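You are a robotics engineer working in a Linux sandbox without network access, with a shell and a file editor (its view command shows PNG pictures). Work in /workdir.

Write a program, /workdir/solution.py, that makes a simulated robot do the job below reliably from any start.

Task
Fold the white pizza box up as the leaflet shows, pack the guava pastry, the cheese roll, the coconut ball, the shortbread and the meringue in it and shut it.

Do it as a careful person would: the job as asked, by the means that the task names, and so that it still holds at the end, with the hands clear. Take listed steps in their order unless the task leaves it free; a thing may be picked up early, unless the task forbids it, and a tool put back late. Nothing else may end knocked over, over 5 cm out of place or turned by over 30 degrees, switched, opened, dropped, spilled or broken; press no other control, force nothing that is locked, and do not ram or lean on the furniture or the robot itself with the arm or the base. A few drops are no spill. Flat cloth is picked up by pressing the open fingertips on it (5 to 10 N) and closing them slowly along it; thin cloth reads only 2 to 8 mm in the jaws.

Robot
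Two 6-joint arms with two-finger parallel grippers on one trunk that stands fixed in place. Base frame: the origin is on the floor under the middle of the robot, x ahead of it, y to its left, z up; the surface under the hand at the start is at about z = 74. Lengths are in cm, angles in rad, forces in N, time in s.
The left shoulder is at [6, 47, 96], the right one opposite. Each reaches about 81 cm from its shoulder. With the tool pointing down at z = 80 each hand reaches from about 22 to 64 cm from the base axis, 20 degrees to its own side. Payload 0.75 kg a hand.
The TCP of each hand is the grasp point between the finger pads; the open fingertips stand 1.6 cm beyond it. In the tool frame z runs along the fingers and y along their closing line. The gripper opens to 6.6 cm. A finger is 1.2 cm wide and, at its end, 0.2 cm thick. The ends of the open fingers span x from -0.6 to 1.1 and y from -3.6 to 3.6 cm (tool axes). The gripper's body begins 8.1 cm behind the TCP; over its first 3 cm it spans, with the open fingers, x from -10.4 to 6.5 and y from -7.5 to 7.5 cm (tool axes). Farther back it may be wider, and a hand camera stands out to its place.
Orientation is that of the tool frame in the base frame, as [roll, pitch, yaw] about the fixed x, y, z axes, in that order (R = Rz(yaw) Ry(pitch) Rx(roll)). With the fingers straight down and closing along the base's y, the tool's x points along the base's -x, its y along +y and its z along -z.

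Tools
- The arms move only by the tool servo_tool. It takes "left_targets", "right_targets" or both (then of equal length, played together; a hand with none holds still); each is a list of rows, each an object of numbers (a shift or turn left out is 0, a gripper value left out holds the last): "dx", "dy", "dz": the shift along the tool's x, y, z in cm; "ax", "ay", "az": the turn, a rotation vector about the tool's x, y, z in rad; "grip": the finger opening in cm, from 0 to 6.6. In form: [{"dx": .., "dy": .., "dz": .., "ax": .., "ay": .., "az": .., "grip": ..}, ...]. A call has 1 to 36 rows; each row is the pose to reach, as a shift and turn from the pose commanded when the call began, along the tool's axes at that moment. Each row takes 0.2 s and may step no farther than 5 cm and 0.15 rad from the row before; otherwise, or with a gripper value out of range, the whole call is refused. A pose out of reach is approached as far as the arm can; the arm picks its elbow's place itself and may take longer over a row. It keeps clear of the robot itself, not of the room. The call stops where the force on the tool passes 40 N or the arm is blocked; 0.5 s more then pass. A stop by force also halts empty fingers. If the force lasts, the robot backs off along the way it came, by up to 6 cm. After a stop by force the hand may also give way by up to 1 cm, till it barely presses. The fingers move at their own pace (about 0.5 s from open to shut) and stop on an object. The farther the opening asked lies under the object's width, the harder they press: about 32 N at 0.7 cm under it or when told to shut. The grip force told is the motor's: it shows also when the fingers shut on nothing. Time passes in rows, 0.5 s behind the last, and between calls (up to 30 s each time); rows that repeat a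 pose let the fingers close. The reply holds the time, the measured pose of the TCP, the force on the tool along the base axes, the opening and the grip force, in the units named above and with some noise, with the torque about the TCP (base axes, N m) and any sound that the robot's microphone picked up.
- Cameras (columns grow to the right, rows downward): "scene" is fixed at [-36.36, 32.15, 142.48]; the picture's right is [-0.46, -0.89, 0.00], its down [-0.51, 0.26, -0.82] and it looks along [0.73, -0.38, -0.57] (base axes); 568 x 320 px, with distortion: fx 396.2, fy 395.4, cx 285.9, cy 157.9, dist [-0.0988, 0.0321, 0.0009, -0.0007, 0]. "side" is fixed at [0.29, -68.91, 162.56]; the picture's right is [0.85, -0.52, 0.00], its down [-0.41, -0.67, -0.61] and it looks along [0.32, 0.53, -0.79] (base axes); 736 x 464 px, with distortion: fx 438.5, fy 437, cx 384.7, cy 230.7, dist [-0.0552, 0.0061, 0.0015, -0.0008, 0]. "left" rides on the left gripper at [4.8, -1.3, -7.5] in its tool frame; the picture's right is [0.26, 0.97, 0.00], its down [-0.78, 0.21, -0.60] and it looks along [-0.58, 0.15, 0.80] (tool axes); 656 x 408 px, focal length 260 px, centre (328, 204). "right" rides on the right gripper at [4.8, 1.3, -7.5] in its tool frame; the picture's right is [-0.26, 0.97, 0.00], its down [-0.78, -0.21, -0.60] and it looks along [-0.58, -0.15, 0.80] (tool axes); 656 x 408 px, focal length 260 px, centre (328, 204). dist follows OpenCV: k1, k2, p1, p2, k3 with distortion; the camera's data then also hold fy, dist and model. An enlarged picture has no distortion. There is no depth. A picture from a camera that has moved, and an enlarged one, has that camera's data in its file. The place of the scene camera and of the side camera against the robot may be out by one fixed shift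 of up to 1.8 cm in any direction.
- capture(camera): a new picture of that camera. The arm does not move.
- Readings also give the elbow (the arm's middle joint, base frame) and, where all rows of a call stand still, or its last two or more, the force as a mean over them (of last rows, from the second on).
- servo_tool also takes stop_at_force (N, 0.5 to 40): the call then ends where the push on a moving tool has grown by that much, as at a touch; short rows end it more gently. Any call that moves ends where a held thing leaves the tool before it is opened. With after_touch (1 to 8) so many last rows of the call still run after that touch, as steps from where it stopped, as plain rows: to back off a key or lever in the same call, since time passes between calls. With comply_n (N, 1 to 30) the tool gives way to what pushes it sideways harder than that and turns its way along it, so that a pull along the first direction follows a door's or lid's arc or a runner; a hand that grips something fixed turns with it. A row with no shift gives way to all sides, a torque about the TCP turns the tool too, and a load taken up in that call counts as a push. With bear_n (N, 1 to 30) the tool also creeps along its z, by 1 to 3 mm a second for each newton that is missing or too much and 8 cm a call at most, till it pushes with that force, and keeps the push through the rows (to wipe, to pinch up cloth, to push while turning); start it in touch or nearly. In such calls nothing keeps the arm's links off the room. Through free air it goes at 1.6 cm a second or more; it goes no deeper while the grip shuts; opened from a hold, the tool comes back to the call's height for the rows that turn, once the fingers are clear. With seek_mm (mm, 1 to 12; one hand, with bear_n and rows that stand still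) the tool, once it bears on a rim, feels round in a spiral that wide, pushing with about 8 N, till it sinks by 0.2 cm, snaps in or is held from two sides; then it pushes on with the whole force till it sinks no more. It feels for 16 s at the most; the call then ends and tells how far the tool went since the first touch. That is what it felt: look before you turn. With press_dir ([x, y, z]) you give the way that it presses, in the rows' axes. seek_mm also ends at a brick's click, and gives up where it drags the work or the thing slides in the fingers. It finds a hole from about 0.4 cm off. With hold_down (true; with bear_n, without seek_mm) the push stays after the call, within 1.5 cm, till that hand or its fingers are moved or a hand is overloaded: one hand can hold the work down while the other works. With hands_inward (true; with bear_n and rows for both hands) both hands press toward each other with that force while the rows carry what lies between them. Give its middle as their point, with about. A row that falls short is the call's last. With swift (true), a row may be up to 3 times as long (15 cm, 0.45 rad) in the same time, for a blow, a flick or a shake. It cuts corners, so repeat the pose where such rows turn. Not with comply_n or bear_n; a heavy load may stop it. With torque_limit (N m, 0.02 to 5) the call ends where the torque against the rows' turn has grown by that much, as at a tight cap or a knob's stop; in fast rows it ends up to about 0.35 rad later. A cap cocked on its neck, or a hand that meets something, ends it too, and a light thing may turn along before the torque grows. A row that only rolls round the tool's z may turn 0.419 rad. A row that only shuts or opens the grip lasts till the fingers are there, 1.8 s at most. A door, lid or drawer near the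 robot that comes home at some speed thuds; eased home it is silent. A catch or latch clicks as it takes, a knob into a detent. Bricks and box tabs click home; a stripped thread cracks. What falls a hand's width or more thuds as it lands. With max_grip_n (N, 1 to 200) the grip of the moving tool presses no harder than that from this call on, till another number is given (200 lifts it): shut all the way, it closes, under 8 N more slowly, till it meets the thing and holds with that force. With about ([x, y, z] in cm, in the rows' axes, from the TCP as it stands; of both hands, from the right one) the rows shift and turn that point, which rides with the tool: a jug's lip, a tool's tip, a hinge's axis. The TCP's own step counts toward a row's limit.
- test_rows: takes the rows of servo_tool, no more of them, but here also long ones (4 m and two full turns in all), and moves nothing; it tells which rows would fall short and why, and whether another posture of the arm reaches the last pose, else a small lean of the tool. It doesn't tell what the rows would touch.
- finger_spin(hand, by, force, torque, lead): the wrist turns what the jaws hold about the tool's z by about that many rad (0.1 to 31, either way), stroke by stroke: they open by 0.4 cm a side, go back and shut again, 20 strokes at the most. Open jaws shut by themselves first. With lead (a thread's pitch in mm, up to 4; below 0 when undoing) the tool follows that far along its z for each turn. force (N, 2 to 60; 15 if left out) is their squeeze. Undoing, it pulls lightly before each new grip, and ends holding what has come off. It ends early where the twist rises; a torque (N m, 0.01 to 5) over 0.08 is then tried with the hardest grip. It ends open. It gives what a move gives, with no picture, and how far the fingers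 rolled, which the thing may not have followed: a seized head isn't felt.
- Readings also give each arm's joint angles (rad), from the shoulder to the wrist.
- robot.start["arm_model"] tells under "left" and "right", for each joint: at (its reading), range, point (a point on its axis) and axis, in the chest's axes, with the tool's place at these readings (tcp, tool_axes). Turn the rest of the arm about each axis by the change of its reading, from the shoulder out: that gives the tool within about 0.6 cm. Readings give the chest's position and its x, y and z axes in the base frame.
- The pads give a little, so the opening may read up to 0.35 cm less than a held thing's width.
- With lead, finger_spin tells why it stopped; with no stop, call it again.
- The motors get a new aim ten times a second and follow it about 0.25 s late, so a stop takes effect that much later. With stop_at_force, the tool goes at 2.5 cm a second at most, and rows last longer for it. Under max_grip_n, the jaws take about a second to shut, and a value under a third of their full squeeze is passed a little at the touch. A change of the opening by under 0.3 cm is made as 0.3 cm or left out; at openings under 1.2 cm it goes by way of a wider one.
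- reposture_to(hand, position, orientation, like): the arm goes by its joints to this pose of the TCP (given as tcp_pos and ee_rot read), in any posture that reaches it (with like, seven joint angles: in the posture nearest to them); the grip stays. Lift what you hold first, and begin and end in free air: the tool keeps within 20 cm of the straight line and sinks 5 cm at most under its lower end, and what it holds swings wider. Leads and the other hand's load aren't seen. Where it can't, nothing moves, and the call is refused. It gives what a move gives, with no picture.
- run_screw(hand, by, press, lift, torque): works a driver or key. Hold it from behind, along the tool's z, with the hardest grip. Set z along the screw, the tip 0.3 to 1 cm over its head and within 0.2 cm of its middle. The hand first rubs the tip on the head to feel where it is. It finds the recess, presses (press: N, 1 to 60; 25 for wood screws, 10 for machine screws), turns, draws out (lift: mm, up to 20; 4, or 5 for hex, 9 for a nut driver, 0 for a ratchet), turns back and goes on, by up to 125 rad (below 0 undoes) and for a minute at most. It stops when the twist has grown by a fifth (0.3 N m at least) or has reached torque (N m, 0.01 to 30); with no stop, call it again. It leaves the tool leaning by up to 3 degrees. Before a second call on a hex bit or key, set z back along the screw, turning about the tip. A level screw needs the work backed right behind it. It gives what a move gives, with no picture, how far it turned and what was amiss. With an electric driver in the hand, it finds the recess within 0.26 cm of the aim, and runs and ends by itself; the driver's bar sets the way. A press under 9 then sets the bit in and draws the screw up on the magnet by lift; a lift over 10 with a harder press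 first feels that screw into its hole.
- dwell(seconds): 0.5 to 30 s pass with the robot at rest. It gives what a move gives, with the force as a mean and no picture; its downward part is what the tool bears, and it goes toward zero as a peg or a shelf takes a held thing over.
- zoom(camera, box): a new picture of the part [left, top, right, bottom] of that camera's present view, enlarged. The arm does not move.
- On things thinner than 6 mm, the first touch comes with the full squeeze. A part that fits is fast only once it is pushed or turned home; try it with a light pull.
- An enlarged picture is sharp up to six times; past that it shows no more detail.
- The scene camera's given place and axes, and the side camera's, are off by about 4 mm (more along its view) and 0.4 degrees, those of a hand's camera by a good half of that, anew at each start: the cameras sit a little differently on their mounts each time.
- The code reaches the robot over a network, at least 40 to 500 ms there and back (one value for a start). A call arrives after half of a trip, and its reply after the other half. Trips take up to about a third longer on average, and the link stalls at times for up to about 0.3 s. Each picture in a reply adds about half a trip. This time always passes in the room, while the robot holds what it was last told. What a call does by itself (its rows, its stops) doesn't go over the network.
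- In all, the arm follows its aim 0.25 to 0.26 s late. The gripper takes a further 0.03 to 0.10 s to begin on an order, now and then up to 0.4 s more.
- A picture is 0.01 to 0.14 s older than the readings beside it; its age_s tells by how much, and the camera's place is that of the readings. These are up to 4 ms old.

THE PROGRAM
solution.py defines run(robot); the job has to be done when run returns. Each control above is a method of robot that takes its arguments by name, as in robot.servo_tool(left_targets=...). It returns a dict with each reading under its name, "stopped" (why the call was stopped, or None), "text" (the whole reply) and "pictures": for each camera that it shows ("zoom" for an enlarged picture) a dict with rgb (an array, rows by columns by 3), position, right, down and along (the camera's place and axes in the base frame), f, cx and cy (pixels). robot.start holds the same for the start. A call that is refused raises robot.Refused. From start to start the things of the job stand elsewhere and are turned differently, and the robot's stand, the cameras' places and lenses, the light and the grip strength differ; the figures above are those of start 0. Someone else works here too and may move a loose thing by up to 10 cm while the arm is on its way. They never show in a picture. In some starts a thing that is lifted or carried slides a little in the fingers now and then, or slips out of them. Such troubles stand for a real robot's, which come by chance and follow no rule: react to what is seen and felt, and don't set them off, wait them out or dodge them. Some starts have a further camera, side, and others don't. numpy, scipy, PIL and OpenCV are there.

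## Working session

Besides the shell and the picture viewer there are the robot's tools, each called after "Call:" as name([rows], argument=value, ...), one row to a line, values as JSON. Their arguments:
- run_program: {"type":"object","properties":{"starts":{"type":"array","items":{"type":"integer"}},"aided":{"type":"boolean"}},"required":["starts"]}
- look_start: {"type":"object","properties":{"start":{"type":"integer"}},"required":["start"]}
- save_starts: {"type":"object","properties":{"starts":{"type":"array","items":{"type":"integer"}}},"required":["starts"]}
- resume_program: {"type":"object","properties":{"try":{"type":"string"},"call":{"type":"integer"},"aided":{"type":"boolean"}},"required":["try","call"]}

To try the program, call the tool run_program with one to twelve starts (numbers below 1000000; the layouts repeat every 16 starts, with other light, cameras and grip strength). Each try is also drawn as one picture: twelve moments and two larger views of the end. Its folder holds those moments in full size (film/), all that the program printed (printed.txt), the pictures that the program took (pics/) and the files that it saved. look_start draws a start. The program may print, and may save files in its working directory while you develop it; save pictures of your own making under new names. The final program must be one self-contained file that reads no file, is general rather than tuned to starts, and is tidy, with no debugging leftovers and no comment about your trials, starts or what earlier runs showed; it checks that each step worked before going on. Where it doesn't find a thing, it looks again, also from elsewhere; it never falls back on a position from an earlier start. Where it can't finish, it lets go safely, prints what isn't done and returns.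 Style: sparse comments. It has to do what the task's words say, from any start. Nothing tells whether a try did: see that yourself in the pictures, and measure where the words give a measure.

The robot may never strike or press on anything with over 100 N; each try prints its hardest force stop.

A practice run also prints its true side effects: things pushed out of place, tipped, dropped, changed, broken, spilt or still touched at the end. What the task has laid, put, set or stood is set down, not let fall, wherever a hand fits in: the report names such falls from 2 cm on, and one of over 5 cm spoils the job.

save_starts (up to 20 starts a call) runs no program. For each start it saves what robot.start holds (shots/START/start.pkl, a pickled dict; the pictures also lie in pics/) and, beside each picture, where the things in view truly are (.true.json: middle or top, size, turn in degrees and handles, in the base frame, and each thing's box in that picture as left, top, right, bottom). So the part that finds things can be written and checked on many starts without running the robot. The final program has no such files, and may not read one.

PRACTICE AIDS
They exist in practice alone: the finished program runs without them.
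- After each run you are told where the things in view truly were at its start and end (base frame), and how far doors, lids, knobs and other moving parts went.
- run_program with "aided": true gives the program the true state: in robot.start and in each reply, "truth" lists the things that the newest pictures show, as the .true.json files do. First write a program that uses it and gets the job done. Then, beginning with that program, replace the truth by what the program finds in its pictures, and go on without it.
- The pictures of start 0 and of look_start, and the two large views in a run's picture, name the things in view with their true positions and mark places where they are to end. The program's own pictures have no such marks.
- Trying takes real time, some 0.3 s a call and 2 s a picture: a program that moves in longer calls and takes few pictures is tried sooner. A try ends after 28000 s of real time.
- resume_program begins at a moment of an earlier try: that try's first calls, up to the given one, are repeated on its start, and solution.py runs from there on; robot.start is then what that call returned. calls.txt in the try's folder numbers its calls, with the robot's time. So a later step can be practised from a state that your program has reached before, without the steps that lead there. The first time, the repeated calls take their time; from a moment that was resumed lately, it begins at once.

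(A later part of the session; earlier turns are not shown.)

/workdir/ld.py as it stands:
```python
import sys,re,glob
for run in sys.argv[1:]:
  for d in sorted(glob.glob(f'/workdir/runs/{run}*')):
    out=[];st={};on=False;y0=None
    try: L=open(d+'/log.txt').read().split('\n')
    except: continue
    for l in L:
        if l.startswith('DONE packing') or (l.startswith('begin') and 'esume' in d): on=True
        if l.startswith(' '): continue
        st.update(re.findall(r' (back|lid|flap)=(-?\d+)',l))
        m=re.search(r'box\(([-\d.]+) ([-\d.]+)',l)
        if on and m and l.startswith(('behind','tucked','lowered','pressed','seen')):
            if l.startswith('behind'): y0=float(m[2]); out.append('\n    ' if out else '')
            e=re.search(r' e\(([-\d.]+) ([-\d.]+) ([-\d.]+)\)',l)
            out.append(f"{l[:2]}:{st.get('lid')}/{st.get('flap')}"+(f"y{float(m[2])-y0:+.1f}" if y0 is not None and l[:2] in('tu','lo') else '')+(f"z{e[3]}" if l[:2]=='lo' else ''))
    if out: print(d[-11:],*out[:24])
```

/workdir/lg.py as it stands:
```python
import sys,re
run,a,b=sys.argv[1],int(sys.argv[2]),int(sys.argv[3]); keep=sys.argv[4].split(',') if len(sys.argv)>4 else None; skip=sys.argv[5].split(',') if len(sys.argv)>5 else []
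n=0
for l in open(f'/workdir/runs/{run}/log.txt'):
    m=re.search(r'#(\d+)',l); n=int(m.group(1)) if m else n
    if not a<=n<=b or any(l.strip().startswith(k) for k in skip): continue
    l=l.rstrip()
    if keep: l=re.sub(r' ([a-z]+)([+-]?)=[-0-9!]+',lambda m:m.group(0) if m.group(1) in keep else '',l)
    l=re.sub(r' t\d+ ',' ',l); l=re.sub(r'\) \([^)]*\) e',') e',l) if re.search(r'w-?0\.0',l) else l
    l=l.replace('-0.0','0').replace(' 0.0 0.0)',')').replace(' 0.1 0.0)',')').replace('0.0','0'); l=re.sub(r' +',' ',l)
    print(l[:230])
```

```bash
cd /workdir; python3 lg.py 059_start83 451 570 back,lid,flap | cut -c1-200; cat dev/lid.py | sed -n 95,200p
```

```text
 ok r #451 n341 s0.96 u2 at(32.2 -9.6 -3.9) off(0.3 -0.8 -0.9)
 spot r #451 sho* (26.2 -6.4 0) m04 e(0.1 0.2) | coc* (38.9 -7.5 0) m06 e(0.1 -0.1) | che* (32.9 -5.3 84) m0.10 e(0.1 0) | gua* (31.7 -12.6 12) m02 e(0 0) | mer* (38.6 -13.4 0) m07 e(-0.1 0)
DONE packing the pastries #451 r (-4.6 -2.0 18.3) (1.0 -5.4 18.3) e(0.3 -0.2 -0.5) F(-4 -6 -1) w6.58/0 box(31.9 -8.8 -3.0) back=22
 ok r #453 n355 s0.91 u1 at(32.3 -9.5 -4.4) off(0.4 -0.7 -1.4) back=22
 ok l #455 n557 s0.80 u4 at(32.3 -10.4 -4.3) off(0.4 -1.6 -1.3)
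anchor (-90, 43, 90) #457 l (0.8 9.1 5.5) (-1.0 9.1 5.5) e(0.4 0 0.2) F(8 -8 15) w1.74/3 box(31.9 -8.8 -3.0)
behind #458 r (0.4 -34.0 5.4) e(0.5 0 0.4) F(-3 1 3) w00/26 box(31.9 -8.8 -3.0) flap=73 lid=6
over #459 r (0.3 -4.1 14.2) e(0.3 -0.5 -0.3) F(-4 -5 1) w00/26 box(31.9 -8.7 -4.0) lid=27 flap=73
wings #460 r (0.3 -3.1 13.5) e(0.4 -0.3 -0.1) F(-3 -5 2) w00/25 box(31.9 -8.7 -4.0) lid=34 flap=73
wings #461 r (0.4 -1.8 12.1) e(0.4 -0.2 -0.2) F(-2 -4 2) w00/26 box(31.9 -8.7 -4.0) lid=44 flap=73
wings #462 r (0.4 -0.7 10.8) e(0.5 -0.3 -0.3) F(-3 -4 3) w00/26 box(31.9 -8.7 -4.0) lid=54 flap=73
wings #463 r (0.4 0 9.3) e(0.4 -0.3 -0.3) F(-3 -4 3) w00/25 box(31.9 -8.7 -4.0) lid=64 flap=73 back=90
tucked #464 l (0.4 8.2 10.1) e(0.9 0.5 0.1) F(-4 9 1) w00/27 box(31.9 -8.8 -4.0) flap=98 lid=69 back=87
lowered #465 r (0.5 1.1 5.9) e(0.5 -0.3 -0.4) F(-2 -3 4) w00/26 box(32.0 -9.0 -4.0) lid=88 flap=90 back=87
pressed #468 r (0.3 1.0 4.7) e(0.4 -0.5 -0.4) F(2 1 17) w00/26 box(31.9 -9.1 -4.0) lid=94 flap=85 back=88
shut #470 r (0.1 -3.8 25.0) (0.2 -9.6 21.8) e(0.2 -0.2 -0.1) F(1 1 -4) w6.58/0 box(31.9 -9.1 -4.0) flap=85 lid=94
 ok r #473 n232 s0.88 u3 at(32.4 -10.5 -4.8) off(0.5 -1.4 -0.8) back=94!88 lid=89!94 flap=49!85
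seen #473 r (-5.9 3.4 26.2) (-5.8 -3.2 26.4) e(0.2 0 -0.7) F(-3 -6 -3) w6.58/0 box(31.9 -9.1 -4.0) lid=94 back=88 flap=85
 ok l #475 n168 s0.73 u3 at(32.2 -10.6 -4.9) off(0.3 -1.5 -0.9) back=92 lid=89!94 flap=48!85
anchor (-90, 43, 90) #477 l (-1.1 8.9 5.1) e(-0.6 -0.2 -0.2) F(-1 1 20) w00/3 box(32.2 -8.8 -4.0) flap=85 lid=94
behind #478 r (0.6 -34.9 5.0) e(0.4 -0.2 0) F(-4 2 4) w00/26 box(32.2 -8.8 -4.0) flap=85 lid=94
over #480 r (0.5 -6.4 9.6) (0.6 -10 4.2) e(0.4 -0.2 0.3) F(-0 -1 -6) w6.50/0 box(32.2 -8.7 -4.0) flap=85 back=88 lid=94
wings #481 r (0.6 -6.1 9.1) (0.6 -10 4.0) e(0.4 -0.1 0.1) F(-2 -2 -5) w6.50/0 box(32.2 -8.7 -4.0) flap=85 back=88 lid=94
wings #482 r (0.6 -5.6 8.8) (0.7 -10.1 4.0) e(0.5 -0.2 0.2) F(-0 -1 -5) w6.50/0 box(32.2 -8.7 -4.0) flap=85 back=88 lid=94
wings #483 r (0.5 -5.2 8.2) (0.6 -10.1 4.0) e(0.4 -0.2 0.1) F(-1 -1 -5) w6.50/0 box(32.2 -8.7 -4.0) flap=85 back=88 lid=94
wings #484 r (0.4 -4.9 7.7) (0.5 -10.3 4.0) e(0.3 -0.3 0.2) F(-1 1 -6) w6.50/0 box(32.2 -8.7 -4.0) flap=85 back=88 lid=94
tucked #485 l (-0.4 7.7 9.7) e(0.1 0.1 -0.3) F(-6 5 2) w00/3 box(31.4 -7.5 -10) back=88 flap=85 lid=94
lowered #486 r (0.4 -4.5 5.5) (0.4 -10.2 3.8) e(0.2 -0.3 -0.2) F(-3 -5 2) w5.90/0 box(31.4 -7.5 -10) flap=85 back=88 lid=94
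pressed #489 r (0.4 -4.4 4.8) (0.4 -10.2 3.7) e(0.3 -0.3 -0.2) F(-3 -4 14) w5.92/1 box(31.4 -7.5 -10) back=89 lid=93 flap=87
shut #491 r (0.2 -12.0 23.5) (0.2 -18.4 22.0) e(0 -0.2 0.2) F(1 1 -4) w6.60/0 box(31.4 -7.5 -10) flap=86 lid=93
 NO r #494 n101 s0.37 u2 at(32.6 -9.6 -6.0) off(1.2 -2.1 4.0) back=92!87 lid=92 flap=88
 NO r #494 n103 s0.54 u2 at(32.5 -9.3 -5.2) off(1.1 -1.8 4.8) back=100!87 lid=88!93 flap=45!86
 NO r #494 n226 s0.47 u4 at(64.1 -23.2 6.4) off(32.7 -15.7 16.4) back=51!87 lid=57!93 flap=69!86
 NO r #496 n30 s0.32 u0 at(55.4 -56.1 14.7) off(24.0 -48.6 24.7) back=65!87 lid=40!93 flap=70
 NO r #498 n60 s0.53 u2 at(30.4 -5.0 -35.0) off(-1.0 2.5 -25.0) back=89 lid=94 flap=88
 NO r #500 n30 s0.14 u2 at(63.3 -64.2 40.4) off(31.9 -56.7 50.4) back=89 lid=94 flap=88
 NO r #502 n86 s0.40 u5 at(37.4 -7.0 44.3) off(6.0 0.5 54.3) back=83!87 lid=76!93 flap=80
 NO r #504 n214 s0.49 u2 at(63.1 -24.8 39.0) off(31.7 -17.3 49.0) back=65!87 lid=40!93 flap=74!86
TROUBLE shutting the lid: Unfinished('the box is not to be seen') #504 r (-6.0 -1.5 28.8) (-5.4 -8.1 28.9) e(0.1 0.1 -0.2) F(-3 -5 -3) w6.60/0 box(31.4 -7.5 -10) lid=93 back=87 flap=86
 ok r #508 n140 s0.71 u0 at(31.1 -7.1 -17.1) off(-0.3 0.4 -7.1) back=92!87 lid=89!93
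 ok r #510 n301 s0.89 u13 at(31.5 -8.4 -11.5) off(0.1 -0.9 -1.5) back=88 lid=92 flap=61!86
 ok l #512 n232 s0.73 u2 at(31.3 -8.9 -11.0) off(-0.1 -1.4 -1.0) flap=61!86
anchor (-90, 43, 90) #514 l (-0.6 8.9 5.5) e(-0.1 -0.2 0.2) F(1 -3 18) w00/0 box(31.4 -7.5 -10) flap=86 lid=93
behind #515 r (0.4 -34.5 5.0) e(0.6 -0.2 0.1) F(-3 1 4) w00/24 box(31.4 -7.5 -11.0) flap=86 lid=93
over #517 r (0.3 -6.3 9.3) (0.3 -9.9 3.9) e(0.4 -0.5 0) F(-0 -3 -5) w6.50/0 box(31.4 -7.5 -11.0) flap=86 back=87 lid=93
wings #518 r (0.3 -5.9 9.0) (0.3 -9.9 3.9) e(0.4 -0.4 0) F(1 -2 -5) w6.50/0 box(31.4 -7.5 -11.0) flap=86 back=87 lid=93
wings #519 r (0.3 -5.4 8.4) (0.3 -9.9 3.7) e(0.4 -0.5 -0.1) F(0 -2 -5) w6.50/0 box(31.4 -7.5 -11.0) flap=86 back=87 lid=93
wings #520 r (0.2 -5.0 8.0) (0.2 -9.9 3.8) e(0.2 -0.4 -0.1) F(1 -1 -4) w6.50/0 box(31.4 -7.5 -11.0) flap=86 back=87 lid=93
wings #521 r (0.3 -4.8 7.3) (0.2 -9.9 3.8) e(0.3 -0.5 -0.1) F(-0 -2 -3) w6.22/0 box(31.2 -7.1 -13.0) flap=86 back=87 lid=93
tucked #522 l (-0.5 7.7 9.8) e(0 0.1 -0.2) F(-6 4 1) w00/0 box(31.0 -6.8 -14.0) back=87 flap=86 lid=93
lowered #523 r (0.2 -4.2 5.6) (0.2 -9.9 3.8) e(0.2 -0.4 -0.1) F(-2 -5 2) w5.92/0 box(31.0 -6.8 -14.0) back=87 flap=86 lid=93
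pressed #526 r (0.2 -4.0 4.8) (0.2 -9.8 3.7) e(0.2 -0.4 -0.2) F(-2 -4 14) w5.92/1 box(31.0 -6.8 -14.0) back=90 lid=92 flap=88
shut #528 r (0.1 -11.8 23.1) (0 -18.1 21.7) e(0.1 -0.4 -0.1) F(1 3 -2) w6.50/0 box(31.0 -6.8 -14.0) flap=86 lid=93
 ok r #531 n200 s0.86 u6 at(31.0 -8.3 -15.1) off(0 -1.5 -1.1) back=95!87 lid=84!93 flap=55!86
seen #531 r (-5.7 1.9 26.5) (-5.3 -4.6 26.6) e(0 -0.4 -0.5) F(-1 -8 -3) w6.50/0 box(31.0 -6.8 -14.0) lid=93 back=87 flap=86
 ok l #533 n194 s0.74 u4 at(31.2 -8.5 -16.1) off(0.2 -1.7 -2.1) lid=85!93 flap=54!86
anchor (-90, 43, 90) #535 l (-0.5 9.0 5.2) (-1.1 9.0 5.2) e(-0.3 -0.1 -0.2) F(-0 -1 18) w0.59/1 box(30.9 -6.5 -16.0) flap=86 lid=93
TROUBLE shutting the lid: Unfinished('the right hand is blocked') #541 r (1.0 -35.1 17.1) e(0.5 -0.1 -0.1) F(-1 -0 -5) w00/26 box(31.1 -6.6 -16.0) flap=86 lid=93
 ok r #546 n138 s0.76 u0 at(31.2 -7.2 -17.0) off(0.1 -0.7 -1.0) back=100!87 lid=85!93
 ok r #548 n214 s0.85 u2 at(31.2 -8.0 -17.2) off(0.1 -1.5 -1.2) back=95 lid=84!93 flap=56!86
 ok l #550 n145 s0.70 u4 at(31.2 -7.9 -16.8) off(0.1 -1.4 -0.8) lid=87!93 flap=48!86
anchor (-90, 43, 90) #552 l (0 9.0 5.5) (-1.1 9.0 5.5) e(-0.1 -0.1 0.1) F(-1 -1 19) w1.07/0 box(31.1 -6.5 -16.0) flap=86 lid=93
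TROUBLE shutting the lid: Unfinished('the right hand is blocked') #558 r (-0.2 -34.9 21.9) e(0 0 0.2) F(0 1 -4) w00/25 box(31.0 -6.1 -18.0) flap=87 lid=93
LEFT ['shutting the lid']
end 20:18:55 2629 cpu 106
                return
        raise Unfinished('the lid does not stay up')

    def behind_lid(self, box, back, lid, force=0.0):
        """The shut fingertips on the lid's outer face."""
        pitch = np.interp(back + lid, [35, 70, 120, 150], [68, 62, 50, 30])
        F = panel_frames({'back': back, 'lid': lid})['lid']
        thumb = (0, -14.4 - np.interp(back + lid, [70, 130], [14, 10.5]), -0.3)
        return box @ frame(upright(0, pitch, -90), apply(F, thumb)), 0.0, np.r_[-force * UP, 0, 0, 0]

    def astride_lid(self, box, back, lid, force=0.0):
        """One fingertip on the lid and one on the back wall, which a lid with a soft crease doesn't draw up."""
        F = panel_frames({'back': back, 'lid': lid})
        high = apply(F['lid'], (0, -np.interp(back, [80, 88], [16, 20]), -0.2))
        across = high - apply(F['back'], (0, -13.4, -0.2))
        R = upright(0, min(np.degrees(np.arctan2(across[2], across[1])), np.interp(back, [50, 85], [55, 63])), -90)
        opening = np.linalg.norm(across)
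        return box @ frame(R, high - R[:, 1] * opening / 2), opening, np.r_[-force * UP, 0, 0, 0]

    def before_flap(self, box, R, lid, flap):
        """The shut fingertips on the flap's outer face near its edge, but above the rim."""
        F = panel_frames({'back': 90, 'lid': min(lid, 79) - 2, 'flap': flap})['flap']
        p = apply(F, [RIM[0], -35.8, -THICK / 2]) + [0, 0.43, -0.25]
        return frame(R, apply(box, [*p[:2], max(p[2], 5.9)])), 0.0

    def tip_lid_over(self, push, arc, first, lever):
        """Push the lid over from behind until its wings are between the sides, unless they catch."""
        self.hop('right', frame(p=-8 * self.box()[:3, 1]) @ arc[0][0], 0, 23)
        self.note('behind')
        self.move('right', arc, 1.5)
        self.note('over')
        for lids in np.split(np.linspace(first, 67, 12), 4):
            entered = self.move('right', [push(88, a) for a in lids], 0.7)
            self.note('wings')
            if not entered or self.error('right')[2] > 0.4 + 0.8 * lever:
                return False
        return True

    def tuck_flap(self, push, tip, lever):
        """The left hand steers the flap in as the lid sinks; a lid that stays high has its flap on the rim."""
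        B = self.box()
        R, out, level = tip[:3, :3], B[:3, 1], self.error('right')[2]

        def lower(lids, flaps):
            self.send({'right': self.plan(self.arms['right'], [push(88, a) for a in lids]),
                       'left': self.plan(self.arms['left'], [self.before_flap(B, R, *p) for p in zip(lids, flaps)])})
            self.note('lowered')

        tuck = [self.before_flap(B, R, 65, a) for a in (60, 75, 88, 110)]
        self.move('left', [(tip, 0), (frame(p=3 * out + UP) @ tip, 0), (frame(p=2 * out + 0.5 * UP) @ tuck[0][0], 0)] + tuck, 0.8)
        self.note('tucked', 'left')
        for first, bend in ((67, 128), (76, 140), (76, 152)):
            lids = np.arange(first, 87)
            lower(lids, np.interp(lids, [67, 77, 81, 86], [110, bend, bend, 108]))
            inside = self.error('right')[2] - level < 1.25 * lever
            if inside:
                break
        else:
            lower([80, 75, 70], [108, 100, 90])
        self.move('left', [(frame(p=2 * out + UP) @ tip, 0)], 1.0)
        return inside

    def press_lid(self, push):
        """Press the lid home, and leave it slowly."""
        self.move('right', [push(88, 91)] + [push(88, 93, 12)] * 4, 0.5)
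        self.note('pressed')
        T, opening, _ = push(88, 91)
        self.move('right', [(raised(T, by), opening) for by in (0, 1, 2, 3, 5, 7)], 1.0)
        self.move('right', [(frame(p=-8 * self.box()[:3, 1] + 18 * UP) @ T, WIDE)])
        self.note('shut')

    def bring_lid_down(self):
        B = self.box()
        pose, first, lever = (self.behind_lid, 33, 0.75) if self.folds['lid'] < 25 else (self.astride_lid, 42, 0.4)
        push = partial(pose, B)
        arc = [self.behind_lid(B, *p) for p in np.linspace((-15, 42), (60, 36), 12)] + [push(*p) for p in np.linspace((60, 36), (88, first), 6)]
        way_out = self.anchor(*self.anchorage(RIM, {'back': 88, 'lid': 50}, (43, 48)), 14, look=True)
        entered = self.tip_lid_over(push, arc, first, lever)
        if entered and self.tuck_flap(push, way_out[0][0], lever):
            self.move('left', way_out[-1:])
            return self.press_lid(push)
        if entered:
            self.move('left', way_out[-1:])
        self.move('right', arc[:2:-1], 2)
        self.back_off('right', 4)
        self.move('left', way_out[2 * entered:])

    def shut_lid(self):
        self.see_lid([{'back': self.folds['back']}])
        pressed = False
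        for _ in range(5):
            pressed = not pressed and self.folds['back'] + self.folds['lid'] > 155 and self.folds['flap'] > 65
            if pressed:
                self.hop('right', raised(self.behind_lid(self.box(), 88, 80)[0], 4), 0, 14)
                self.press_lid(partial(self.behind_lid, self.box()))
            else:
                self.bring_lid_down()
            self.see_lid([dict(zip(('back', 'lid', 'flap', 'wing+', 'wing-'), (*a, 87, 87)))
                          for a in ((88, 93, 88), (87, 80, 80), (87, 82, 45), (80, 60, 70), (65, 40, 70), (52, 50, 65), (45, 32, 70), (42, 18, 70))])
            self.note('seen')
            if 176 < self.folds['back'] + self.folds['lid'] < 190 and self.folds['flap'] > 60:
                return
        raise Unfinished('the lid does not stay shut')
```

```bash
cd /workdir; cat dev/hands.py
```

```text
from scene import *

WIDE = 6.6
SIDES = ('side+', 'side-')
PLATFORM = (18.6, 92.5)
STEEP = 2.8
BODY = np.array([(x, y, z) for x, y in ((-4.0, 7.5), (-4.0, -7.5), (3.0, 7.5), (3.0, -7.5), (6.0, 2.5), (6.0, -2.5))
                 for z in (-9.7, -12.7)] + [(x, y, -20.0) for x in (-3.5, 3.5) for y in (-3.5, 3.5)]
                + [(-10.7, y, z) for y in (-2.4, 2.4) for z in (-11.5, -16.0)])
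FLANKS = np.vstack([BODY] + [(x, s * y, z) for x in (-2, 2) for s in (1, -1) for y, z in ((5.0, -3.5), (6.3, -6.6))])


def shell(*spans):
    P = np.stack(np.meshgrid(*(np.linspace(a, b, int((b - a) / 1.2) + 2) for a, b in spans)), -1).reshape(-1, 3)
    return P[((P == P.min(0)) | (P == P.max(0))).any(1)]


HULL = np.vstack([shell((-4.3, 2.7), (-7.5, 7.5), (-12.7, -9.7)), shell((3.4, 6.2), (-2.7, 2.7), (-11.5, -8.7)),
                  shell((-10.7, -4.3), (-2.4, 2.4), (-16.2, -11.4)), shell((-3.8, 3.8), (-3.5, 3.5), (-25, -12.7))])
FINGER = np.array([(x * (0.5 - 0.28 * z), y * (0.2 - 0.44 * z) - (1 - y) * 0.094 * z, z) for z in np.arange(-9, 0.1, 1.0)
                   for x in (-1, -0.5, 0, 0.5, 1) for y in (0, 0.5, 1)]).clip([-2.6, 0, -10], [2.1, 3, 0])


def fingers(opening, beyond=0.0):
    P = FINGER[FINGER[:, 2] <= -beyond] + [0, opening / 2, 0]
    return np.vstack([P, P * [1, -1, 1]])


def leeway(folds, T, opening, beyond=3.0):
    """Room between the box or the table and a hand posed in the box's frame; the fingers' ends don't count."""
    P = apply(T, np.vstack([HULL, fingers(opening, beyond)]))
    room = [P[:len(HULL), 2].min() - 2.5]
    for name, F in list(panel_frames(folds).items())[1:]:
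        n, d = PRISMS[name]
        room.append((apply(inv(F), P) @ n.T - d).max(1).min() - 0.4)
    return min(room)


class Unfinished(Exception):
    pass


def upright(yaw=0.0, lean=0.0, toward=90.0):
    """Hand pointing down, turned by yaw; its top leans toward a compass direction (degrees)."""
    way = np.array([np.cos(np.radians(toward)), np.sin(np.radians(toward)), 0])
    return rv(np.cross(UP, way) * np.radians(lean)) @ rv(UP * np.radians(yaw)) @ DOWN


PARK = {'right': frame(upright(90, 15, 270), (30, -48, 102)), 'left': frame(upright(-85, 28, 95), (31, 27, 100))}
OTHER = {'right': 'left', 'left': 'right'}


def raised(T, by):
    return frame(p=by * UP) @ T


def box_at(place):
    return frame(rv(UP * place[2]), [*place[:2], TABLE])


def off_platform(T):
    P = apply(T, BODY)
    return bool(((P[:, 0] > PLATFORM[0]) | (P[:, 2] > PLATFORM[1])).all())


class Hands(Rig):
    """Moving about over the table and keeping track of the box."""

    def __init__(self, robot):
        super().__init__(robot)
        self.learnt = set()
        self.fixed = {n for n in FOLDS if 'ear' not in n}
        self.tall = np.zeros(GRID.shape[:2])

    def note(self, tag, side='right'):
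        pass

    def reaches(self, side, T):
        P = apply(T, FLANKS)
        tall = self.tall[cells(P)]
        return off_platform(T) and ((tall == 0) | (P[:, 2] - TABLE > tall)).all() and self.arms[side].posture(T) is not None

    def above(self, side, T, by):
        """A pose raised by this much, or as far as the arm reaches."""
        return next((P for P in (raised(T, k) for k in np.arange(by, 0, -1.5))
                     if self.arms[side].slack(P) > 1 and self.arms[side].posture(P) is not None), T)

    def hop(self, side, T, opening=None, height=8.0):
        """Go to a pose by way of a height that clears the box's walls."""
        arm = self.arms[side]
        now = arm.pose(arm.aim)
        far = np.linalg.norm(gap(now, T) * [1, 1, 0, 4, 4, 4]) > 1.5
        before, after = ([self.above(side, P, TABLE + height - P[2, 3])] if far and P[2, 3] < TABLE + height - 1.2 else [] for P in (now, T))
        for _ in range(3):
            if self.travel(side, before + after + [T], opening):
                return
            self.move(side, [(self.above(side, arm.pose(arm.aim), 4), None)])
            before = []
        raise Unfinished(f'the {side} hand is blocked')

    def park(self, side):
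        self.hop(side, PARK[side], WIDE, 20)

    def use(self, side):
        """Get the other hand out of the way."""
        other = OTHER[side]
        if np.linalg.norm(self.arms[other].pose()[:3, 3] - PARK[other][:3, 3]) > 5:
            self.park(other)

    def rivals(self, guesses=({},), places=None):
        """States to fit from: each set of changed folds at each place of the box."""
        out = []
        for guess in guesses:
            for place in [self.x[BOX]] if places is None else places:
                x, P = self.x.copy(), self.P.copy()
                x[BOX.stop - len(place):BOX.stop] = place
                for name, angle in guess.items():
                    i = FOLD.start + FOLDS.index(name)
                    P[i, :] = P[:, i] = 0
                    x[i], P[i, i] = angle, 36
                out.append((x, P))
        return out

    def contest(self, views, states, reaches):
        return max(filter(None, (self.fit(views, *s, reaches) for s in states)), key=lambda f: f['score'], default=None)

    def scan(self, views, best, name):
        """Try one fold at every angle. Gives the better fit, and whether the pictures tell that fold."""
        angles, moving, totals = np.arange(-28 if 'ear' in name else -4, 101, 4), family(name), 0
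        for view, pose in zip(views, best['poses']):
            still = Canvas(view).add(pose, best['folds'], [n for n in PANELS if n not in moving])
            totals += np.array([view.evidence.weigh(still.copy().add(pose, {**best['folds'], name: a}, moving))[0]
                                for a in (best['folds'][name], *angles)])
        if totals.max() > totals[0] + 15:
            i, x, P = FOLD.start + FOLDS.index(name), best['x'].copy(), best['before'].copy()
            x[i], P[i, :], P[:, i] = angles[totals[1:].argmax()], 0, 0
            P[i, i] = 9
            best = max(best, self.fit(views, x, P, (6, 4, 3)) or best, key=lambda f: f['score'])
        return best, totals[1:][abs(angles - best['folds'][name]) > 13].max() < totals.max() - 15

    def best_fit(self, views, states, tested=(), least=30, share=0.66):
        """Keep the best fit if it is good and tells the tested folds; panels that aren't found are tried at other folds."""
        best, told = self.contest(views, states, (24, 16, 10, 6, 4, 3)), True
        if best and best['count'] > least and best['share'] > 0.4:
            for name in tested:
                best, clear = self.scan(views, best, name)
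                told &= clear
            for name in dict.fromkeys(n for m in best['missing'][:2] for n in (m, PANELS[m][0])):
                if name not in {'base', *self.fixed, *tested} and set(family(name)) & set(best['missing']):
                    best = self.scan(views, best, name)[0]
        self.seen = (views[-1], best)
        if best and told and best['count'] > least and best['share'] > share and best['surprise'] < 30:
            self.store(best['x'], best['P'])
            return True
        return False

    def fix(self, folds):
        for name, angle in folds.items():
            self.expect(name, angle, 0.5)
        self.fixed |= set(folds)

    def fit_among(self, places, views, guesses, tested, least):
        """Settle the box's place first, and then its folds."""
        rough = self.contest(views[:1], self.rivals([guesses[len(guesses) // 2]], places), (40, 24, 16, 10, 6, 4, 3))
        return bool(rough) and self.best_fit(views, self.rivals(guesses, [rough['x'][:BOX.stop]]), tested, least)

    def search(self, views, guesses=({},), tested=(), turn=45, moved=True):
        """Find the box anywhere in a picture."""
        x, P = self.x.copy(), self.P.copy()
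        place = locate(self, views[0], {**self.folds, **guesses[len(guesses) // 2]}, np.radians(np.arange(-turn, turn + 1, 3)))
        steps = [(0, 0, 0), (2, 0, 0.08), (-2, 0, -0.08), (0, 3, -0.08), (0, -3, 0.08), (2, -3, -0.12), (-2, 3, 0.12)]
        if moved:
            self.x[BOX] = place
            self.P[BOX, :] = self.P[:, BOX] = 0
            self.loosen(3, 0.1)
        if self.fit_among(place + steps, views, guesses, tested, 80):
            return True
        self.store(x, P)
        return False

    def overview(self, guesses=({},)):
        """Look for the box from high up, from several places if need be."""
        if self.arms['left'].pose()[1, 3] < 12 and self.arms['left'].opening > 6:
            self.park('left')
        for x, y, yaw in ((30, -28, 0), (36, -18, 0), (32, -42, 0), (38, -30, 90), (26, -15, 0)):
            self.hop('right', frame(upright(yaw), (x, y, TABLE + 29)), WIDE, 29)
            if self.search([self.shot('right')], guesses):
                return
        raise Unfinished('the box is not to be seen')

    def glance(self, views, guesses=({},), drift=1.0, tested=()):
        """Update the box's place from pictures; guesses are rival sets of changed folds."""
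        self.loosen(drift, 0.03 * drift)
        self.P[FOLD, FOLD] += np.diag([2.0 * (abs(a) > 2 and n not in self.fixed) for n, a in self.folds.items()])
        places = [np.r_[apply(self.box(), step)[:2], self.x[BOX][2]] for step in ((2, 0, 0), (-2, 0, 0), (0, 2, 0), (0, -2, 0))]
        return (self.best_fit(views, self.rivals(guesses), tested) or self.fit_among(places, views, guesses, tested, 30)
                or self.search(views, guesses, tested, 21))

    def see(self, guesses=({},), drift=1.0):
        if self.glance([self.shot('right')], guesses, drift):
            return True
        self.overview(guesses)
        return False

    def facing(self, point, yaw, height=19.0):
        """A stand from which the right hand's camera looks obliquely at a point of the box."""
        way = rv(UP * np.radians(yaw))[:, 0]
        return self.box() @ frame(upright(yaw, 10, yaw + 180), np.array([*point, height]) - 7 * way)

    def inspect(self, stands, guesses, tested=(), least=1, height=8.0):
        """Look from one stand after another, until the pictures together tell the tested folds."""
        views = []
        for T in stands:
            if self.reaches('right', T):
                self.hop('right', T, WIDE, height)
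                views.append(self.shot('right'))
                if len(views) >= least and self.glance(views, guesses, 1.3, tested):
                    return
        if not (views and self.glance(views, guesses, 0.1)):
            self.overview(guesses)

    def stand_over(self, pose_of, height=8.0):
        """Bring the right hand to a pose given in terms of the box, until a look confirms its place."""
        for attempt in range(5):
            T = pose_of()
            self.hop('right', T, WIDE, height)
            close = self.see()
            if np.linalg.norm(gap(T, pose_of())[:3]) < 1.5 and (close or attempt):
                return None if close else self.hop('right', pose_of(), WIDE, height)
        raise Unfinished('the box does not stay in its place')

    def survey(self):
        """Find the box, learn the right arm's errors on it and map the free part of the table."""
        self.x[BOX] = 38, -25, 0
        self.overview()
        middle, views = np.array([np.clip(self.x[BOX][0], 36, 41), np.clip(self.x[BOX][1], -32, -22), TABLE]), []
        for offset, yaw, lean, toward in (((0, -8, 22), 0, 15, 180), ((2, -14, 17), 90, 0, 0), ((-6, 2, 11), 90, 25, -20),
                                          ((4, 14, 16), -90, 15, 150), ((-2, 6, 10), 0, 0, 0)):
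            self.hop('right', frame(upright(yaw, lean, toward), middle + offset), WIDE)
            self.see(drift=0.02)
            views.append(self.seen[0])
            self.note('survey')
        self.map_table(views)

    def map_table(self, views):
        free = np.zeros(GRID.shape[:2], np.uint8)
        for view in views:
            free |= on_table(view, self.camera(view), [surfaces(view)[1] & (view.hidden == 0)])[0]
        rows = free[:, (GRID[0, :, 1] > -70) & (GRID[0, :, 1] < 0)].sum(1) > 12
        self.table_edge = GRID[rows.argmax(), 0, 0]
        free[GRID[..., 0] < self.table_edge + 2] = 1
        for poly in self.outline(self.x[BOX]):
            cv2.fillPoly(free, [np.round((poly - GRID[0, 0])[:, ::-1] / CELL).astype(np.int32)], 1)
        free = cv2.morphologyEx(free, cv2.MORPH_CLOSE, np.ones((5, 5), np.uint8))
        count, label, stats, _ = cv2.connectedComponentsWithStats(1 - free)
        blocked = (stats[:, cv2.CC_STAT_AREA] * CELL ** 2 > 120)[label] & (label > 0)
        self.room = cv2.distanceTransform((~blocked).astype(np.uint8), cv2.DIST_L2, 5) * CELL
        P = apply(inv(self.box()), np.dstack([GRID, self.room]))
        leaflet = cv2.dilate((blocked & (P[..., 0] > 15) & (P[..., 1] < 21) & (GRID[..., 1] > -70)).astype(np.uint8), np.ones((3, 3), np.uint8))
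        self.tall = np.minimum(cv2.distanceTransform(leaflet, cv2.DIST_L2, 5) * CELL * STEEP, 28)

    def outline(self, place):
        F, B = panel_frames(self.folds), box_at(place)
        return [apply(B @ F[n], np.c_[v[3], np.zeros(len(v[3]))])[:, :2] for n, v in PANELS.items()]

    def clearance(self, places):
        """Free table round the parts of the box that lie low, at each of these places."""
        P = place_samples(panel_frames(self.folds), S_PANEL, S_POINT)
        P = P[P[:, 2] < 1.5][::3]
        c, s = np.cos(places[:, 2:]), np.sin(places[:, 2:])
        return self.room[cells(places[:, None, :2] + np.dstack([c * P[:, 0] - s * P[:, 1], s * P[:, 0] + c * P[:, 1]]))].min(1)

    def let_go(self, side='right', opening=WIDE, by=6.5):
        arm = self.arms[side]
        T = arm.pose(arm.aim)
        self.move(side, [(T, opening), (raised(T, 0.5), opening), (raised(T, by), opening)])
        self.learn(side)

    def back_off(self, side, by, opening=None):
        """Draw a hand back along its fingers, as far as the arm allows."""
        arm = self.arms[side]
        T = arm.pose(arm.aim)
        way = [P for P in (T @ frame(p=[0, 0, -k]) for k in np.arange(0, by + 0.1, 1.0)) if arm.posture(P) is not None]
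        if way:
            self.move(side, [(way[0], opening), (way[-1], opening)])

    def make_room(self, want, suits, margin=2.5):
        """Unless the hands reach all that they need to, bring the box to the nearest free place where they do."""
        def fits(place):
            return suits(box_at(place))

        def good(place):
            way = self.clearance(np.linspace(self.x[BOX], place, 6))
            return (way.min() >= min(way[0], 0.4) and all(fits(place + slip) for slip in ((0, 0, 0), (-0.5, 0, 0), (0.5, -0.7, 0)))
                    and (self.handle(SIDES, place) or self.foothold(place) is not None))

        for _ in range(4):
            if fits(self.x[BOX]):
                return True
            turns = [self.x[BOX][2], *np.radians([-8, -4, 0, 4, 8] if max(map(self.folds.get, SIDES)) > 55 else [])]
            steps = np.stack(np.meshgrid(np.arange(-7, 7.1, 0.5), np.arange(-19.5, 12.1, 1.5), turns), -1).reshape(-1, 3)
            places = steps + [*want, 0]
            room = self.clearance(places)
            cost = np.linalg.norm(steps * [1, 0.4, 12], axis=1) + 2.5 * np.maximum(0, margin - room)
            order = [i for i in cost.argsort() if room[i] > 0.4 and places[i, 0] > self.table_edge + 7][:2000]
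            place = next(filter(good, places[order]), None)
            if place is None:
                return False
            self.shift_box(place)
        return fits(self.x[BOX])

    def can_take(self, hold, place):
        return all(self.reaches('right', raised(B @ hold, k)) for B in (self.box(), box_at(place)) for k in (0, 5.5))

    def handle(self, names, place):
        """A raised side, and a pose on it, by which the box can be taken to a place."""
        holds = [(n, frame(upright(90), (11.15 if n == 'side+' else -11.15, y, 2.3))) for n in names for y in (-3, 4) if self.folds[n] > 55]
        return next(((n, H) for n, H in holds if self.can_take(H, place)), None)

    def foothold(self, place):
        """A pose on the base by which the box can be dragged to a place."""
        return next((H for H in (frame(upright(0), (x, 0, THICK)) for x in (3, 0, -3)) if self.can_take(H, place)), None)

    def carry_box(self, name, hold, place):
        """Pinch a side, which also sets it upright, and take the box to a place."""
        above = frame(p=(np.sign(hold[0, 3]) * 3 * np.cos(np.radians(self.folds[name])), 0, 5.5)) @ hold
        self.stand_over(lambda: self.box() @ above)
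        A, B = self.box() @ hold, self.box() @ hold if place is None else box_at(place) @ hold
        self.move('right', [(raised(self.box() @ above, -4), WIDE), (A, 4), (A, 2), (A, 1), (A, 0), (A, 0), (raised(A, 0.15), 0)], 2, max_grip_n=200)
        self.move('right', [(raised(B, 0.15), 0)], 1.5, 0.06)
        self.move('right', [(B, 1), (B, 2.5), (B, 4), (raised(B, 5.5), WIDE)])
        self.learn('right')
        self.x[BOX] = self.x[BOX] if place is None else place
        self.note('carried box')
        self.see([{} if name in self.fixed else {name: max(self.folds[name], 81)}], 1.3)

    def shift_box(self, place):
        """Carry the box by a raised side, or drag it under the fingertips while it is flat."""
        handle = self.handle(SIDES, place)
        if handle:
            return self.carry_box(*handle, place)
        H = self.foothold(place)
        self.stand_over(lambda: raised(self.box() @ H, 7))
        A, B = self.box() @ H, box_at(place) @ H
        way = (B - A)[:3, 3] / (np.linalg.norm((B - A)[:3, 3]) + 1e-6)
        down = np.r_[-12 * UP, 0, 0, 0]
        pull = down + np.r_[5 * way, 0, 0, 0]
        self.move('right', [(raised(A, 0.5), WIDE), (A, WIDE, down), (A, WIDE, pull), (B, WIDE, pull), (B, WIDE, down)], 1.5, 0.04)
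        self.let_go()
        self.x[BOX] = place
        self.note('dragged')
        self.see(drift=1.3)
```

```bash
cd /workdir; python3 ld.py 058 | grep -A4 -E "start6[57]" | cut -c1-160; for s in 65 67; do grep -B1 -E "^seen" runs/058_start$s/log.txt | sed -E 's/ t[0-9]+ r .*box\([^)]*\)//' | grep -oE "^(seen #[0-9]+| +(ok|NO) r #[0-9]+ n[0-9]+ s[0-9.]+)|(back|lid|flap)=[-0-9!]+" | tr '\n' ' '; echo; done; echo; for r in runs/059_start*; do grep -B1 -E "^seen" $r/log.txt | grep -E "ok|NO" | grep -oE "^( +(ok|NO) r #[0-9]+ n[0-9]+ s[0-9.]+)|(back|lid|flap)=[-0-9!]+" | tr '\n' ' '; echo; done; sed -n 1,95p dev/lid.py
```

```text
058_start65  be:6/64 tu:68/82y-0.4 lo:80/81y-0.9z-0.0 lo:77/84y-0.3z1.4 lo:77/83y-0.2z1.4 lo:77/83y-0.2z1.4 pr:92/-12 se:54/13 
     be:54/13 tu:63/13y+1.2 lo:73/13y+1.2z0.5 lo:77/-17y+1.3z0.6 lo:78/-23y+1.3z0.5 lo:78/-23y+1.2z0.5 pr:92/-7 se:56/-7
058_start67  be:None/65 tu:67/82y-0.3 lo:77/84y-0.7z0.1 lo:77/82y+0.1z1.5 lo:84/62y-0.1z0.2 pr:91/-9 se:55/15 
     be:55/15 tu:68/15y+0.0 lo:79/-8y-0.4z0.2 lo:84/-24y-0.5z0.2 pr:91/-8 se:56/-4 
     be:56/-4 tu:69/-4y+0.1 lo:78/-25y+0.1z0.2 lo:84/-34y+0.1z0.2 pr:92/-12 se:57/-7 
     be:57/-7
058_start68  be:None/74 tu:63/92y+0.0 lo:78/99y-0.1z0.1 lo:85/91y-0.3z0.3 pr:94/86 se:94/86
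   ok r #515 n279 s0.78 back=65 lid=41!54 flap=72!13 flap=13 lid=54    ok r #538 n180 s0.77 back=93 lid=106!56 flap=9!-7 flap=-7 lid=56 
   ok r #444 n411 s0.89 back=60 lid=47!55 flap=16 flap=15 lid=55    ok r #465 n511 s0.88 back=52 lid=55 flap=8!-4 flap=-4 lid=56    ok r #486 n452 s0.83 back=63 lid=43!57 flap=11!-7 flap=-7 lid=57    ok r #507 n452 s0.86 back=64 lid=43!58 flap=6!-7 flap=-7 lid=58    ok r #528 n442 s0.84 back=64 lid=44!58 flap=7!-7 flap=-7 lid=58 

   ok r #533 n247 s0.90 back=86 lid=95 flap=88!84 
   ok r #458 n264 s0.93 back=86 lid=95 flap=88 
   ok r #473 n232 s0.88 back=94!88 lid=89!94 flap=49!85    ok r #531 n200 s0.86 back=95!87 lid=84!93 flap=55!86 
   ok r #485 n260 s0.89 back=86 lid=95 flap=88 
   ok r #565 n243 s0.90 back=86 lid=95 flap=88 
   ok r #453 n289 s0.90 back=86 lid=94 flap=88 
   ok r #484 n279 s0.91 back=87 lid=95 flap=88 
   ok r #542 n291 s0.91 back=87 lid=95 flap=88 
   ok r #458 n244 s0.90 back=87 lid=95 flap=88 
   ok r #584 n248 s0.91 back=86 lid=95 flap=88 
   ok r #541 n221 s0.89 back=85 lid=95 flap=88 
   ok r #486 n220 s0.87 back=87 lid=95 flap=88 
from roll import *
from functools import partial

PINCH = np.array([[-1.0, 0, 0], [0, 0, 1], [0, 1, 0]])
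PACKING = (32.0, -8.0)
RIM = (-0.5, 9.1, 5.15)


class Shutter(Roller):
    def roomy(self, stops, leans, towards, yaws=range(-135, 181, 45)):
        """Turns of a shut hand that clear the box at all these stops, each a point and the folds then; best first."""
        found = []
        for turn in ((y, k, t) for k in leans for t in towards for y in yaws):
            room = 1.5
            for p, folds in stops:
                room = min(room, leeway({**self.folds, **folds}, frame(upright(*turn), p), 0)) if room > 0.1 else 0
            if room > 0.1:
                found.append((0.01 * turn[1] - room, turn))
        return [turn for _, turn in sorted(found)]

    def aim_left(self, box, stops, turns):
        """The first of these turns in which the left hand reaches all the stops."""
        arm = self.arms['left']
        for turn in turns:
            poses = [box @ frame(upright(*turn), p) for p, _ in stops]
            if all(off_platform(T) and arm.spans(T) for T in poses) and all(arm.posture(T) is not None for T in poses):
                self.choice = turn
                return upright(*turn)
        return None

    def anchorage(self, point, folds, leans=(12, 20, 26, 31, 36, 42, 48)):
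        stops = [(np.array(point) + step, folds) for step in ((0, 0, 0.2), (0, 0.5, 6.5 - 0.7 * point[2]), (0, 7, 8 - 0.7 * point[2]))]
        return stops, self.roomy(stops, leans, (90, 105, 120), (-90, 90, 0))

    def anchor(self, stops, turns, force=15.0, look=False):
        """Hold the tray down with the left hand's shut fingertips; gives the way out again."""
        R = self.aim_left(self.box(), stops, turns)
        if R is None:
            raise Unfinished('the left hand cannot hold the box')
        self.hop('left', self.box() @ frame(R, stops[2][0]), WIDE if look else 0, 11)
        if look:
            self.glance([self.shot('left')], drift=0.6)
        way = [self.box() @ frame(R, p) for p, _ in stops]
        self.move('left', [(way[2], 0)] * 3 * look + [(way[1], 0), (raised(way[0], 1), 0)], 2)
        self.learn('left')
        self.move('left', [(way[0], 0), (way[0], 0, np.r_[-force * UP, 0, 0, 0])], 2)
        self.note(f'anchor {self.choice}', 'left')
        return [(T, 0) for T in way]

    def flap_hold(self, box, back, lid, lean, grip=0.0, out=0.0, pull=0.0):
        F = panel_frames({'back': back, 'lid': lid, 'flap': 90 + lean - back - lid})
        return box @ F['flap'] @ frame(PINCH, (5, -34.3 - out, 0)), grip, np.r_[-pull * (box @ F['lid'])[:3, 1], 0, 0, 0]

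    def lift_path(self, box):
        """(back, lid, lean) up and down again, with as much lean as the wrist allows."""
        for lean in (54, 49, 44):
            up = [(3, 8, 5), (8, 14, 10), (20, 18, 16), (35, 18, 26), (50, 17, 35), (79, 15, lean)]
            down = [(50, 10, lean), (36, 6, lean), (25, 4, lean)]
            if all(self.reaches('right', self.flap_hold(box, *p)[0]) for p in (up[-1], up[0], down[0], down[-1])):
                return up, down
        return None

    def see_lid(self, guesses):
        self.use('right')
        for _ in range(2):
            self.hop('right', self.box() @ frame(upright(0), (-2, -6, 27) if guesses[0]['back'] < 60 else (-6, 0, 27)), WIDE, 27)
            if self.see(guesses):
                return

    def raise_lid(self):
        """Hold the tray down and lift the lid by its flap until the back wall stands."""
        hold = self.anchorage((-5, -1, THICK), {})
        self.fixed -= {'back', 'lid'}
        for _ in range(4):
            if not self.make_room(PACKING, lambda box: self.lift_path(box) and self.aim_left(box, *hold) is not None, 2.0):
                raise Unfinished('there is no room to raise the lid')
            rest = self.folds['back'], self.folds['lid'], max(0, self.folds['back'] + self.folds['lid'] - 5)
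            self.stand_over(lambda: self.flap_hold(self.box(), *rest, out=7)[0])
            B, path = self.box(), self.lift_path(self.box())
            if path is None:
                continue
            up, down = path
            way_out = self.anchor(*hold, 20)
            self.move('right', [self.flap_hold(B, *rest, w, out) for w, out in ((WIDE, 0), (4, 0), (2, 0), (1, 0), (0, 0), (0, 0))], 2, max_grip_n=200)
            self.note('pinched')
            if self.move('right', [self.flap_hold(B, *p, pull=4) for p in up if sum(p[:2]) > sum(rest[:2])], 1.4, 0.08):
                self.note('lifted')
                self.move('right', [self.flap_hold(B, *p) for p in down], 1.8)
            T = self.arms['right'].pose(self.arms['right'].aim)
            self.move('right', [(T, 2), (T, 4), (T, WIDE), (T @ frame(p=[0, 0, -7]), WIDE)])
            self.move('left', way_out)
            self.note('raised')
            self.see_lid([{'back': a, 'lid': 4, 'flap': 80} for a in (25, 12, 38, 0)])
            if self.folds['back'] + self.folds['lid'] > 13:
                return
```

View /workdir/runs/059_start83/film.png

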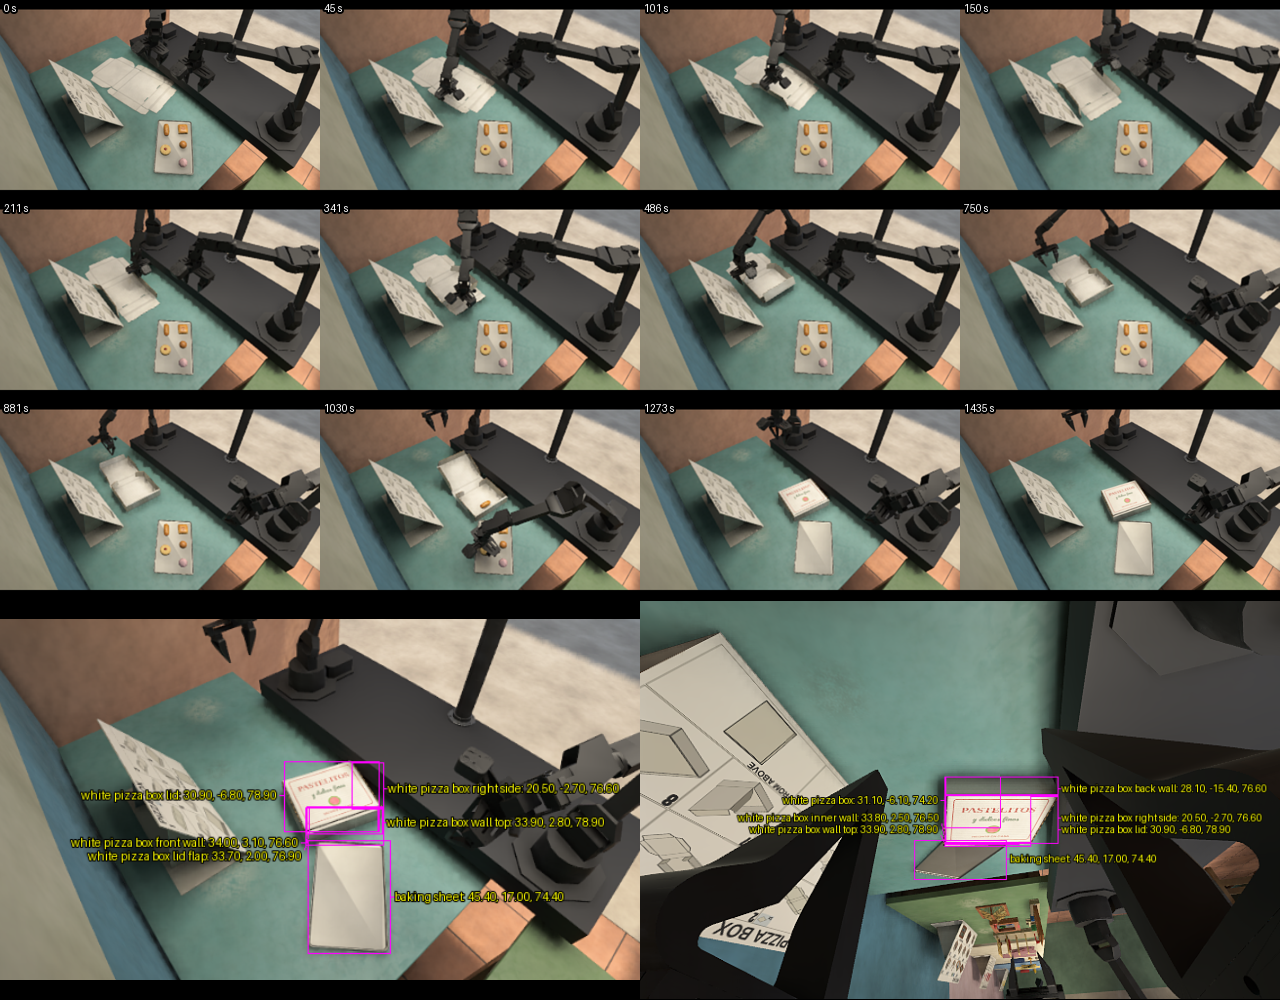

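```bash
cd /workdir; tail -12 runs/059_start83/calls.txt; sed -n 1,60p dev/dbg.py
```

```text
550 1409.8 s capture
551 1412.9 s servo_tool
552 1414.4 s servo_tool
553 1419.3 s servo_tool
554 1420.7 s servo_tool
555 1422.2 s servo_tool
556 1423.5 s servo_tool
557 1424.8 s servo_tool
558 1426.1 s servo_tool
559 1428.1 s servo_tool
560 1430.8 s servo_tool
561 1435.1 s servo_tool
from rig import *
import pickle
from PIL import Image
np.set_printoptions(precision=2,suppress=True,linewidth=200)
NAMES={'front wall':'front','wall top':'top','inner wall':'inner','back wall':'back','lid':'lid','lid flap':'flap','left side':'side+','right side':'side-','left front ear':'fear+','right front ear':'fear-','left back ear':'bear+','right back ear':'bear-','left lid wing':'wing+','right lid wing':'wing-'}
def tbox(truth):
    for t in truth:
        if t['name']=='white pizza box': return np.array([*t['centre'][:2],np.radians((t['yaw']%360)-180)]),t['centre'][2],t['tilt']
    return None
def tfolds(truth): return {NAMES[t['name'][16:]]:t['now'] for t in truth if 'now' in t and t['name'][16:] in NAMES}
def draw(view,pose,folds={},k=1):
    im=cv2.resize(view.rgb,None,fx=k,fy=k,interpolation=cv2.INTER_CUBIC)
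    idx,loc,uv,n,kind=visible_edges(view,pose,folds)
    for p,c in zip(uv,kind): cv2.circle(im,(int((p[0]+.5)*k*8-4),int((p[1]+.5)*k*8-4)),6,[(255,0,0),(0,0,255),(255,0,255)][c],-1,cv2.LINE_AA,3)
    return im
LOG=None
def log(*a):
    global LOG
    LOG=LOG or open('log.txt','w')
    print(*a,file=LOG,flush=True)
def state(g,tag='',side='right'):
    tr=g.reply.get('truth',[]); b=tbox(tr); B=g.box(); a=g.arms[side]
    log(f'{tag:10s} t={g.reply["clock"]:.0f} tip',apply(inv(B),a.pose()[:3,3]),'err',B[:3,:3].T@g.error(side)[:3],'F',B[:3,:3].T@a.force,'w',a.opening,g.reply[side+'_grip_force'],
        'box',b and (b[0][:2],round(np.degrees(b[0][2])),b[1],b[2]),{k:v for k,v in tfolds(tr).items() if abs(v)>0.5},[l for l in g.reply['text'].split('\n') if 'sound' in l or 'heard' in l or 'click' in l] or '')
def snap(g,cam,at,half=16,name=None):
    v=View(g.robot.start['pictures'][cam]) if not hasattr(g,'cams') else g.cams[cam]
    p=apply(g.box(),at); u=v.project(v.pose,p); r=v.K[0,0]*half/np.linalg.norm(p-v.pose[:3,3]); ry=r*v.h/v.w
    return g.robot.zoom(camera=cam,box=[int(max(0,u[0]-r)),int(max(0,u[1]-ry)),int(min(v.w,u[0]+r)),int(min(v.h,u[1]+ry))])
def hand(g,p,yaw=0,tilt=(0,0,0)):
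    return g.box()@frame(rv(np.radians(tilt))@rv([0,0,np.radians(yaw)])@DOWN,p)
def calibrate(g,truth):
    g.x[BOX]=tbox(truth)[0]
    for k,(p,yaw,tilt) in enumerate((([0,-4,18],0,(0,0,0)),([-2,-12,12],90,(0,0,0)),([-6,0,8],90,(10,25,0)),([4,8,9],-90,(-15,-15,0)),([-4,-4,8],0,(0,0,0)))):
        g.travel('right',hand(g,p,yaw,tilt),6.6)
        v=g.picture('right')
        if k==0: log('mount',g.fit_mount('right',v),g.x[6:9])
        ok=g.look('right',v); f=g.seen[1]
        log(ok,f['count'],round(f['share'],2),round(f['surprise'],1),'dq',np.degrees(g.x[:6]),g.x[6:9],g.x[14:15],g.x[BOX],'qerr',np.degrees(g.arms['right'].q-g.arms['right'].aim),g.arms['right'].way,g.error('right')[:3])

class Counted:
    def __init__(s,robot,n=0): s._r=robot; s.n=n; s.start=robot.start; s.Refused=robot.Refused
    def __getattr__(s,k):
        f=getattr(s._r,k)
        def call(**kw):
            s.n+=1
            return f(**kw)
        return call
def ckpt(g,name):
    d={k:v for k,v in g.__dict__.items() if k not in('robot','seen')}
    d.setdefault('cams',{c:View(p) for c,p in g.robot.start['pictures'].items() if c in CAM})
    pickle.dump((g.robot.n,d),open(f'ck_{name}.pkl','wb')); log('CKPT',name,'call',g.robot.n)
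def restore(robot,run,name,cls=None):
    import glob
    n,d=pickle.load(open(glob.glob(f'/workdir/runs/{run}*/ck_{name}.pkl')[0],'rb'))
    cls=cls or Rig; g=cls.__new__(cls); g.__dict__.update(d); g.robot=Counted(robot,n); g.store(g.x,g.P); return g
def state(g,tag='',side='right'):
    tr=g.reply.get('truth',[]); b=tbox(tr); B=g.box(); a=g.arms[side]; T=inv(B)@a.pose()
    known={'clock','chest position','chest axes'}
    extra=[l for l in g.reply['text'].split('\n') if not l.startswith(('left_','right_','clock','chest','right joints','left joints'))]
    log(f'{tag:9s} #{getattr(g.robot,"n",0)} tips',apply(T,[0,a.opening/2,0]),apply(T,[0,-a.opening/2,0]),'err',(B[:3,:3].T@g.error(side)[:3]).round(1),'F',(B[:3,:3].T@a.force).round(0),'w',a.opening,g.reply[side+'_grip_force'],
```

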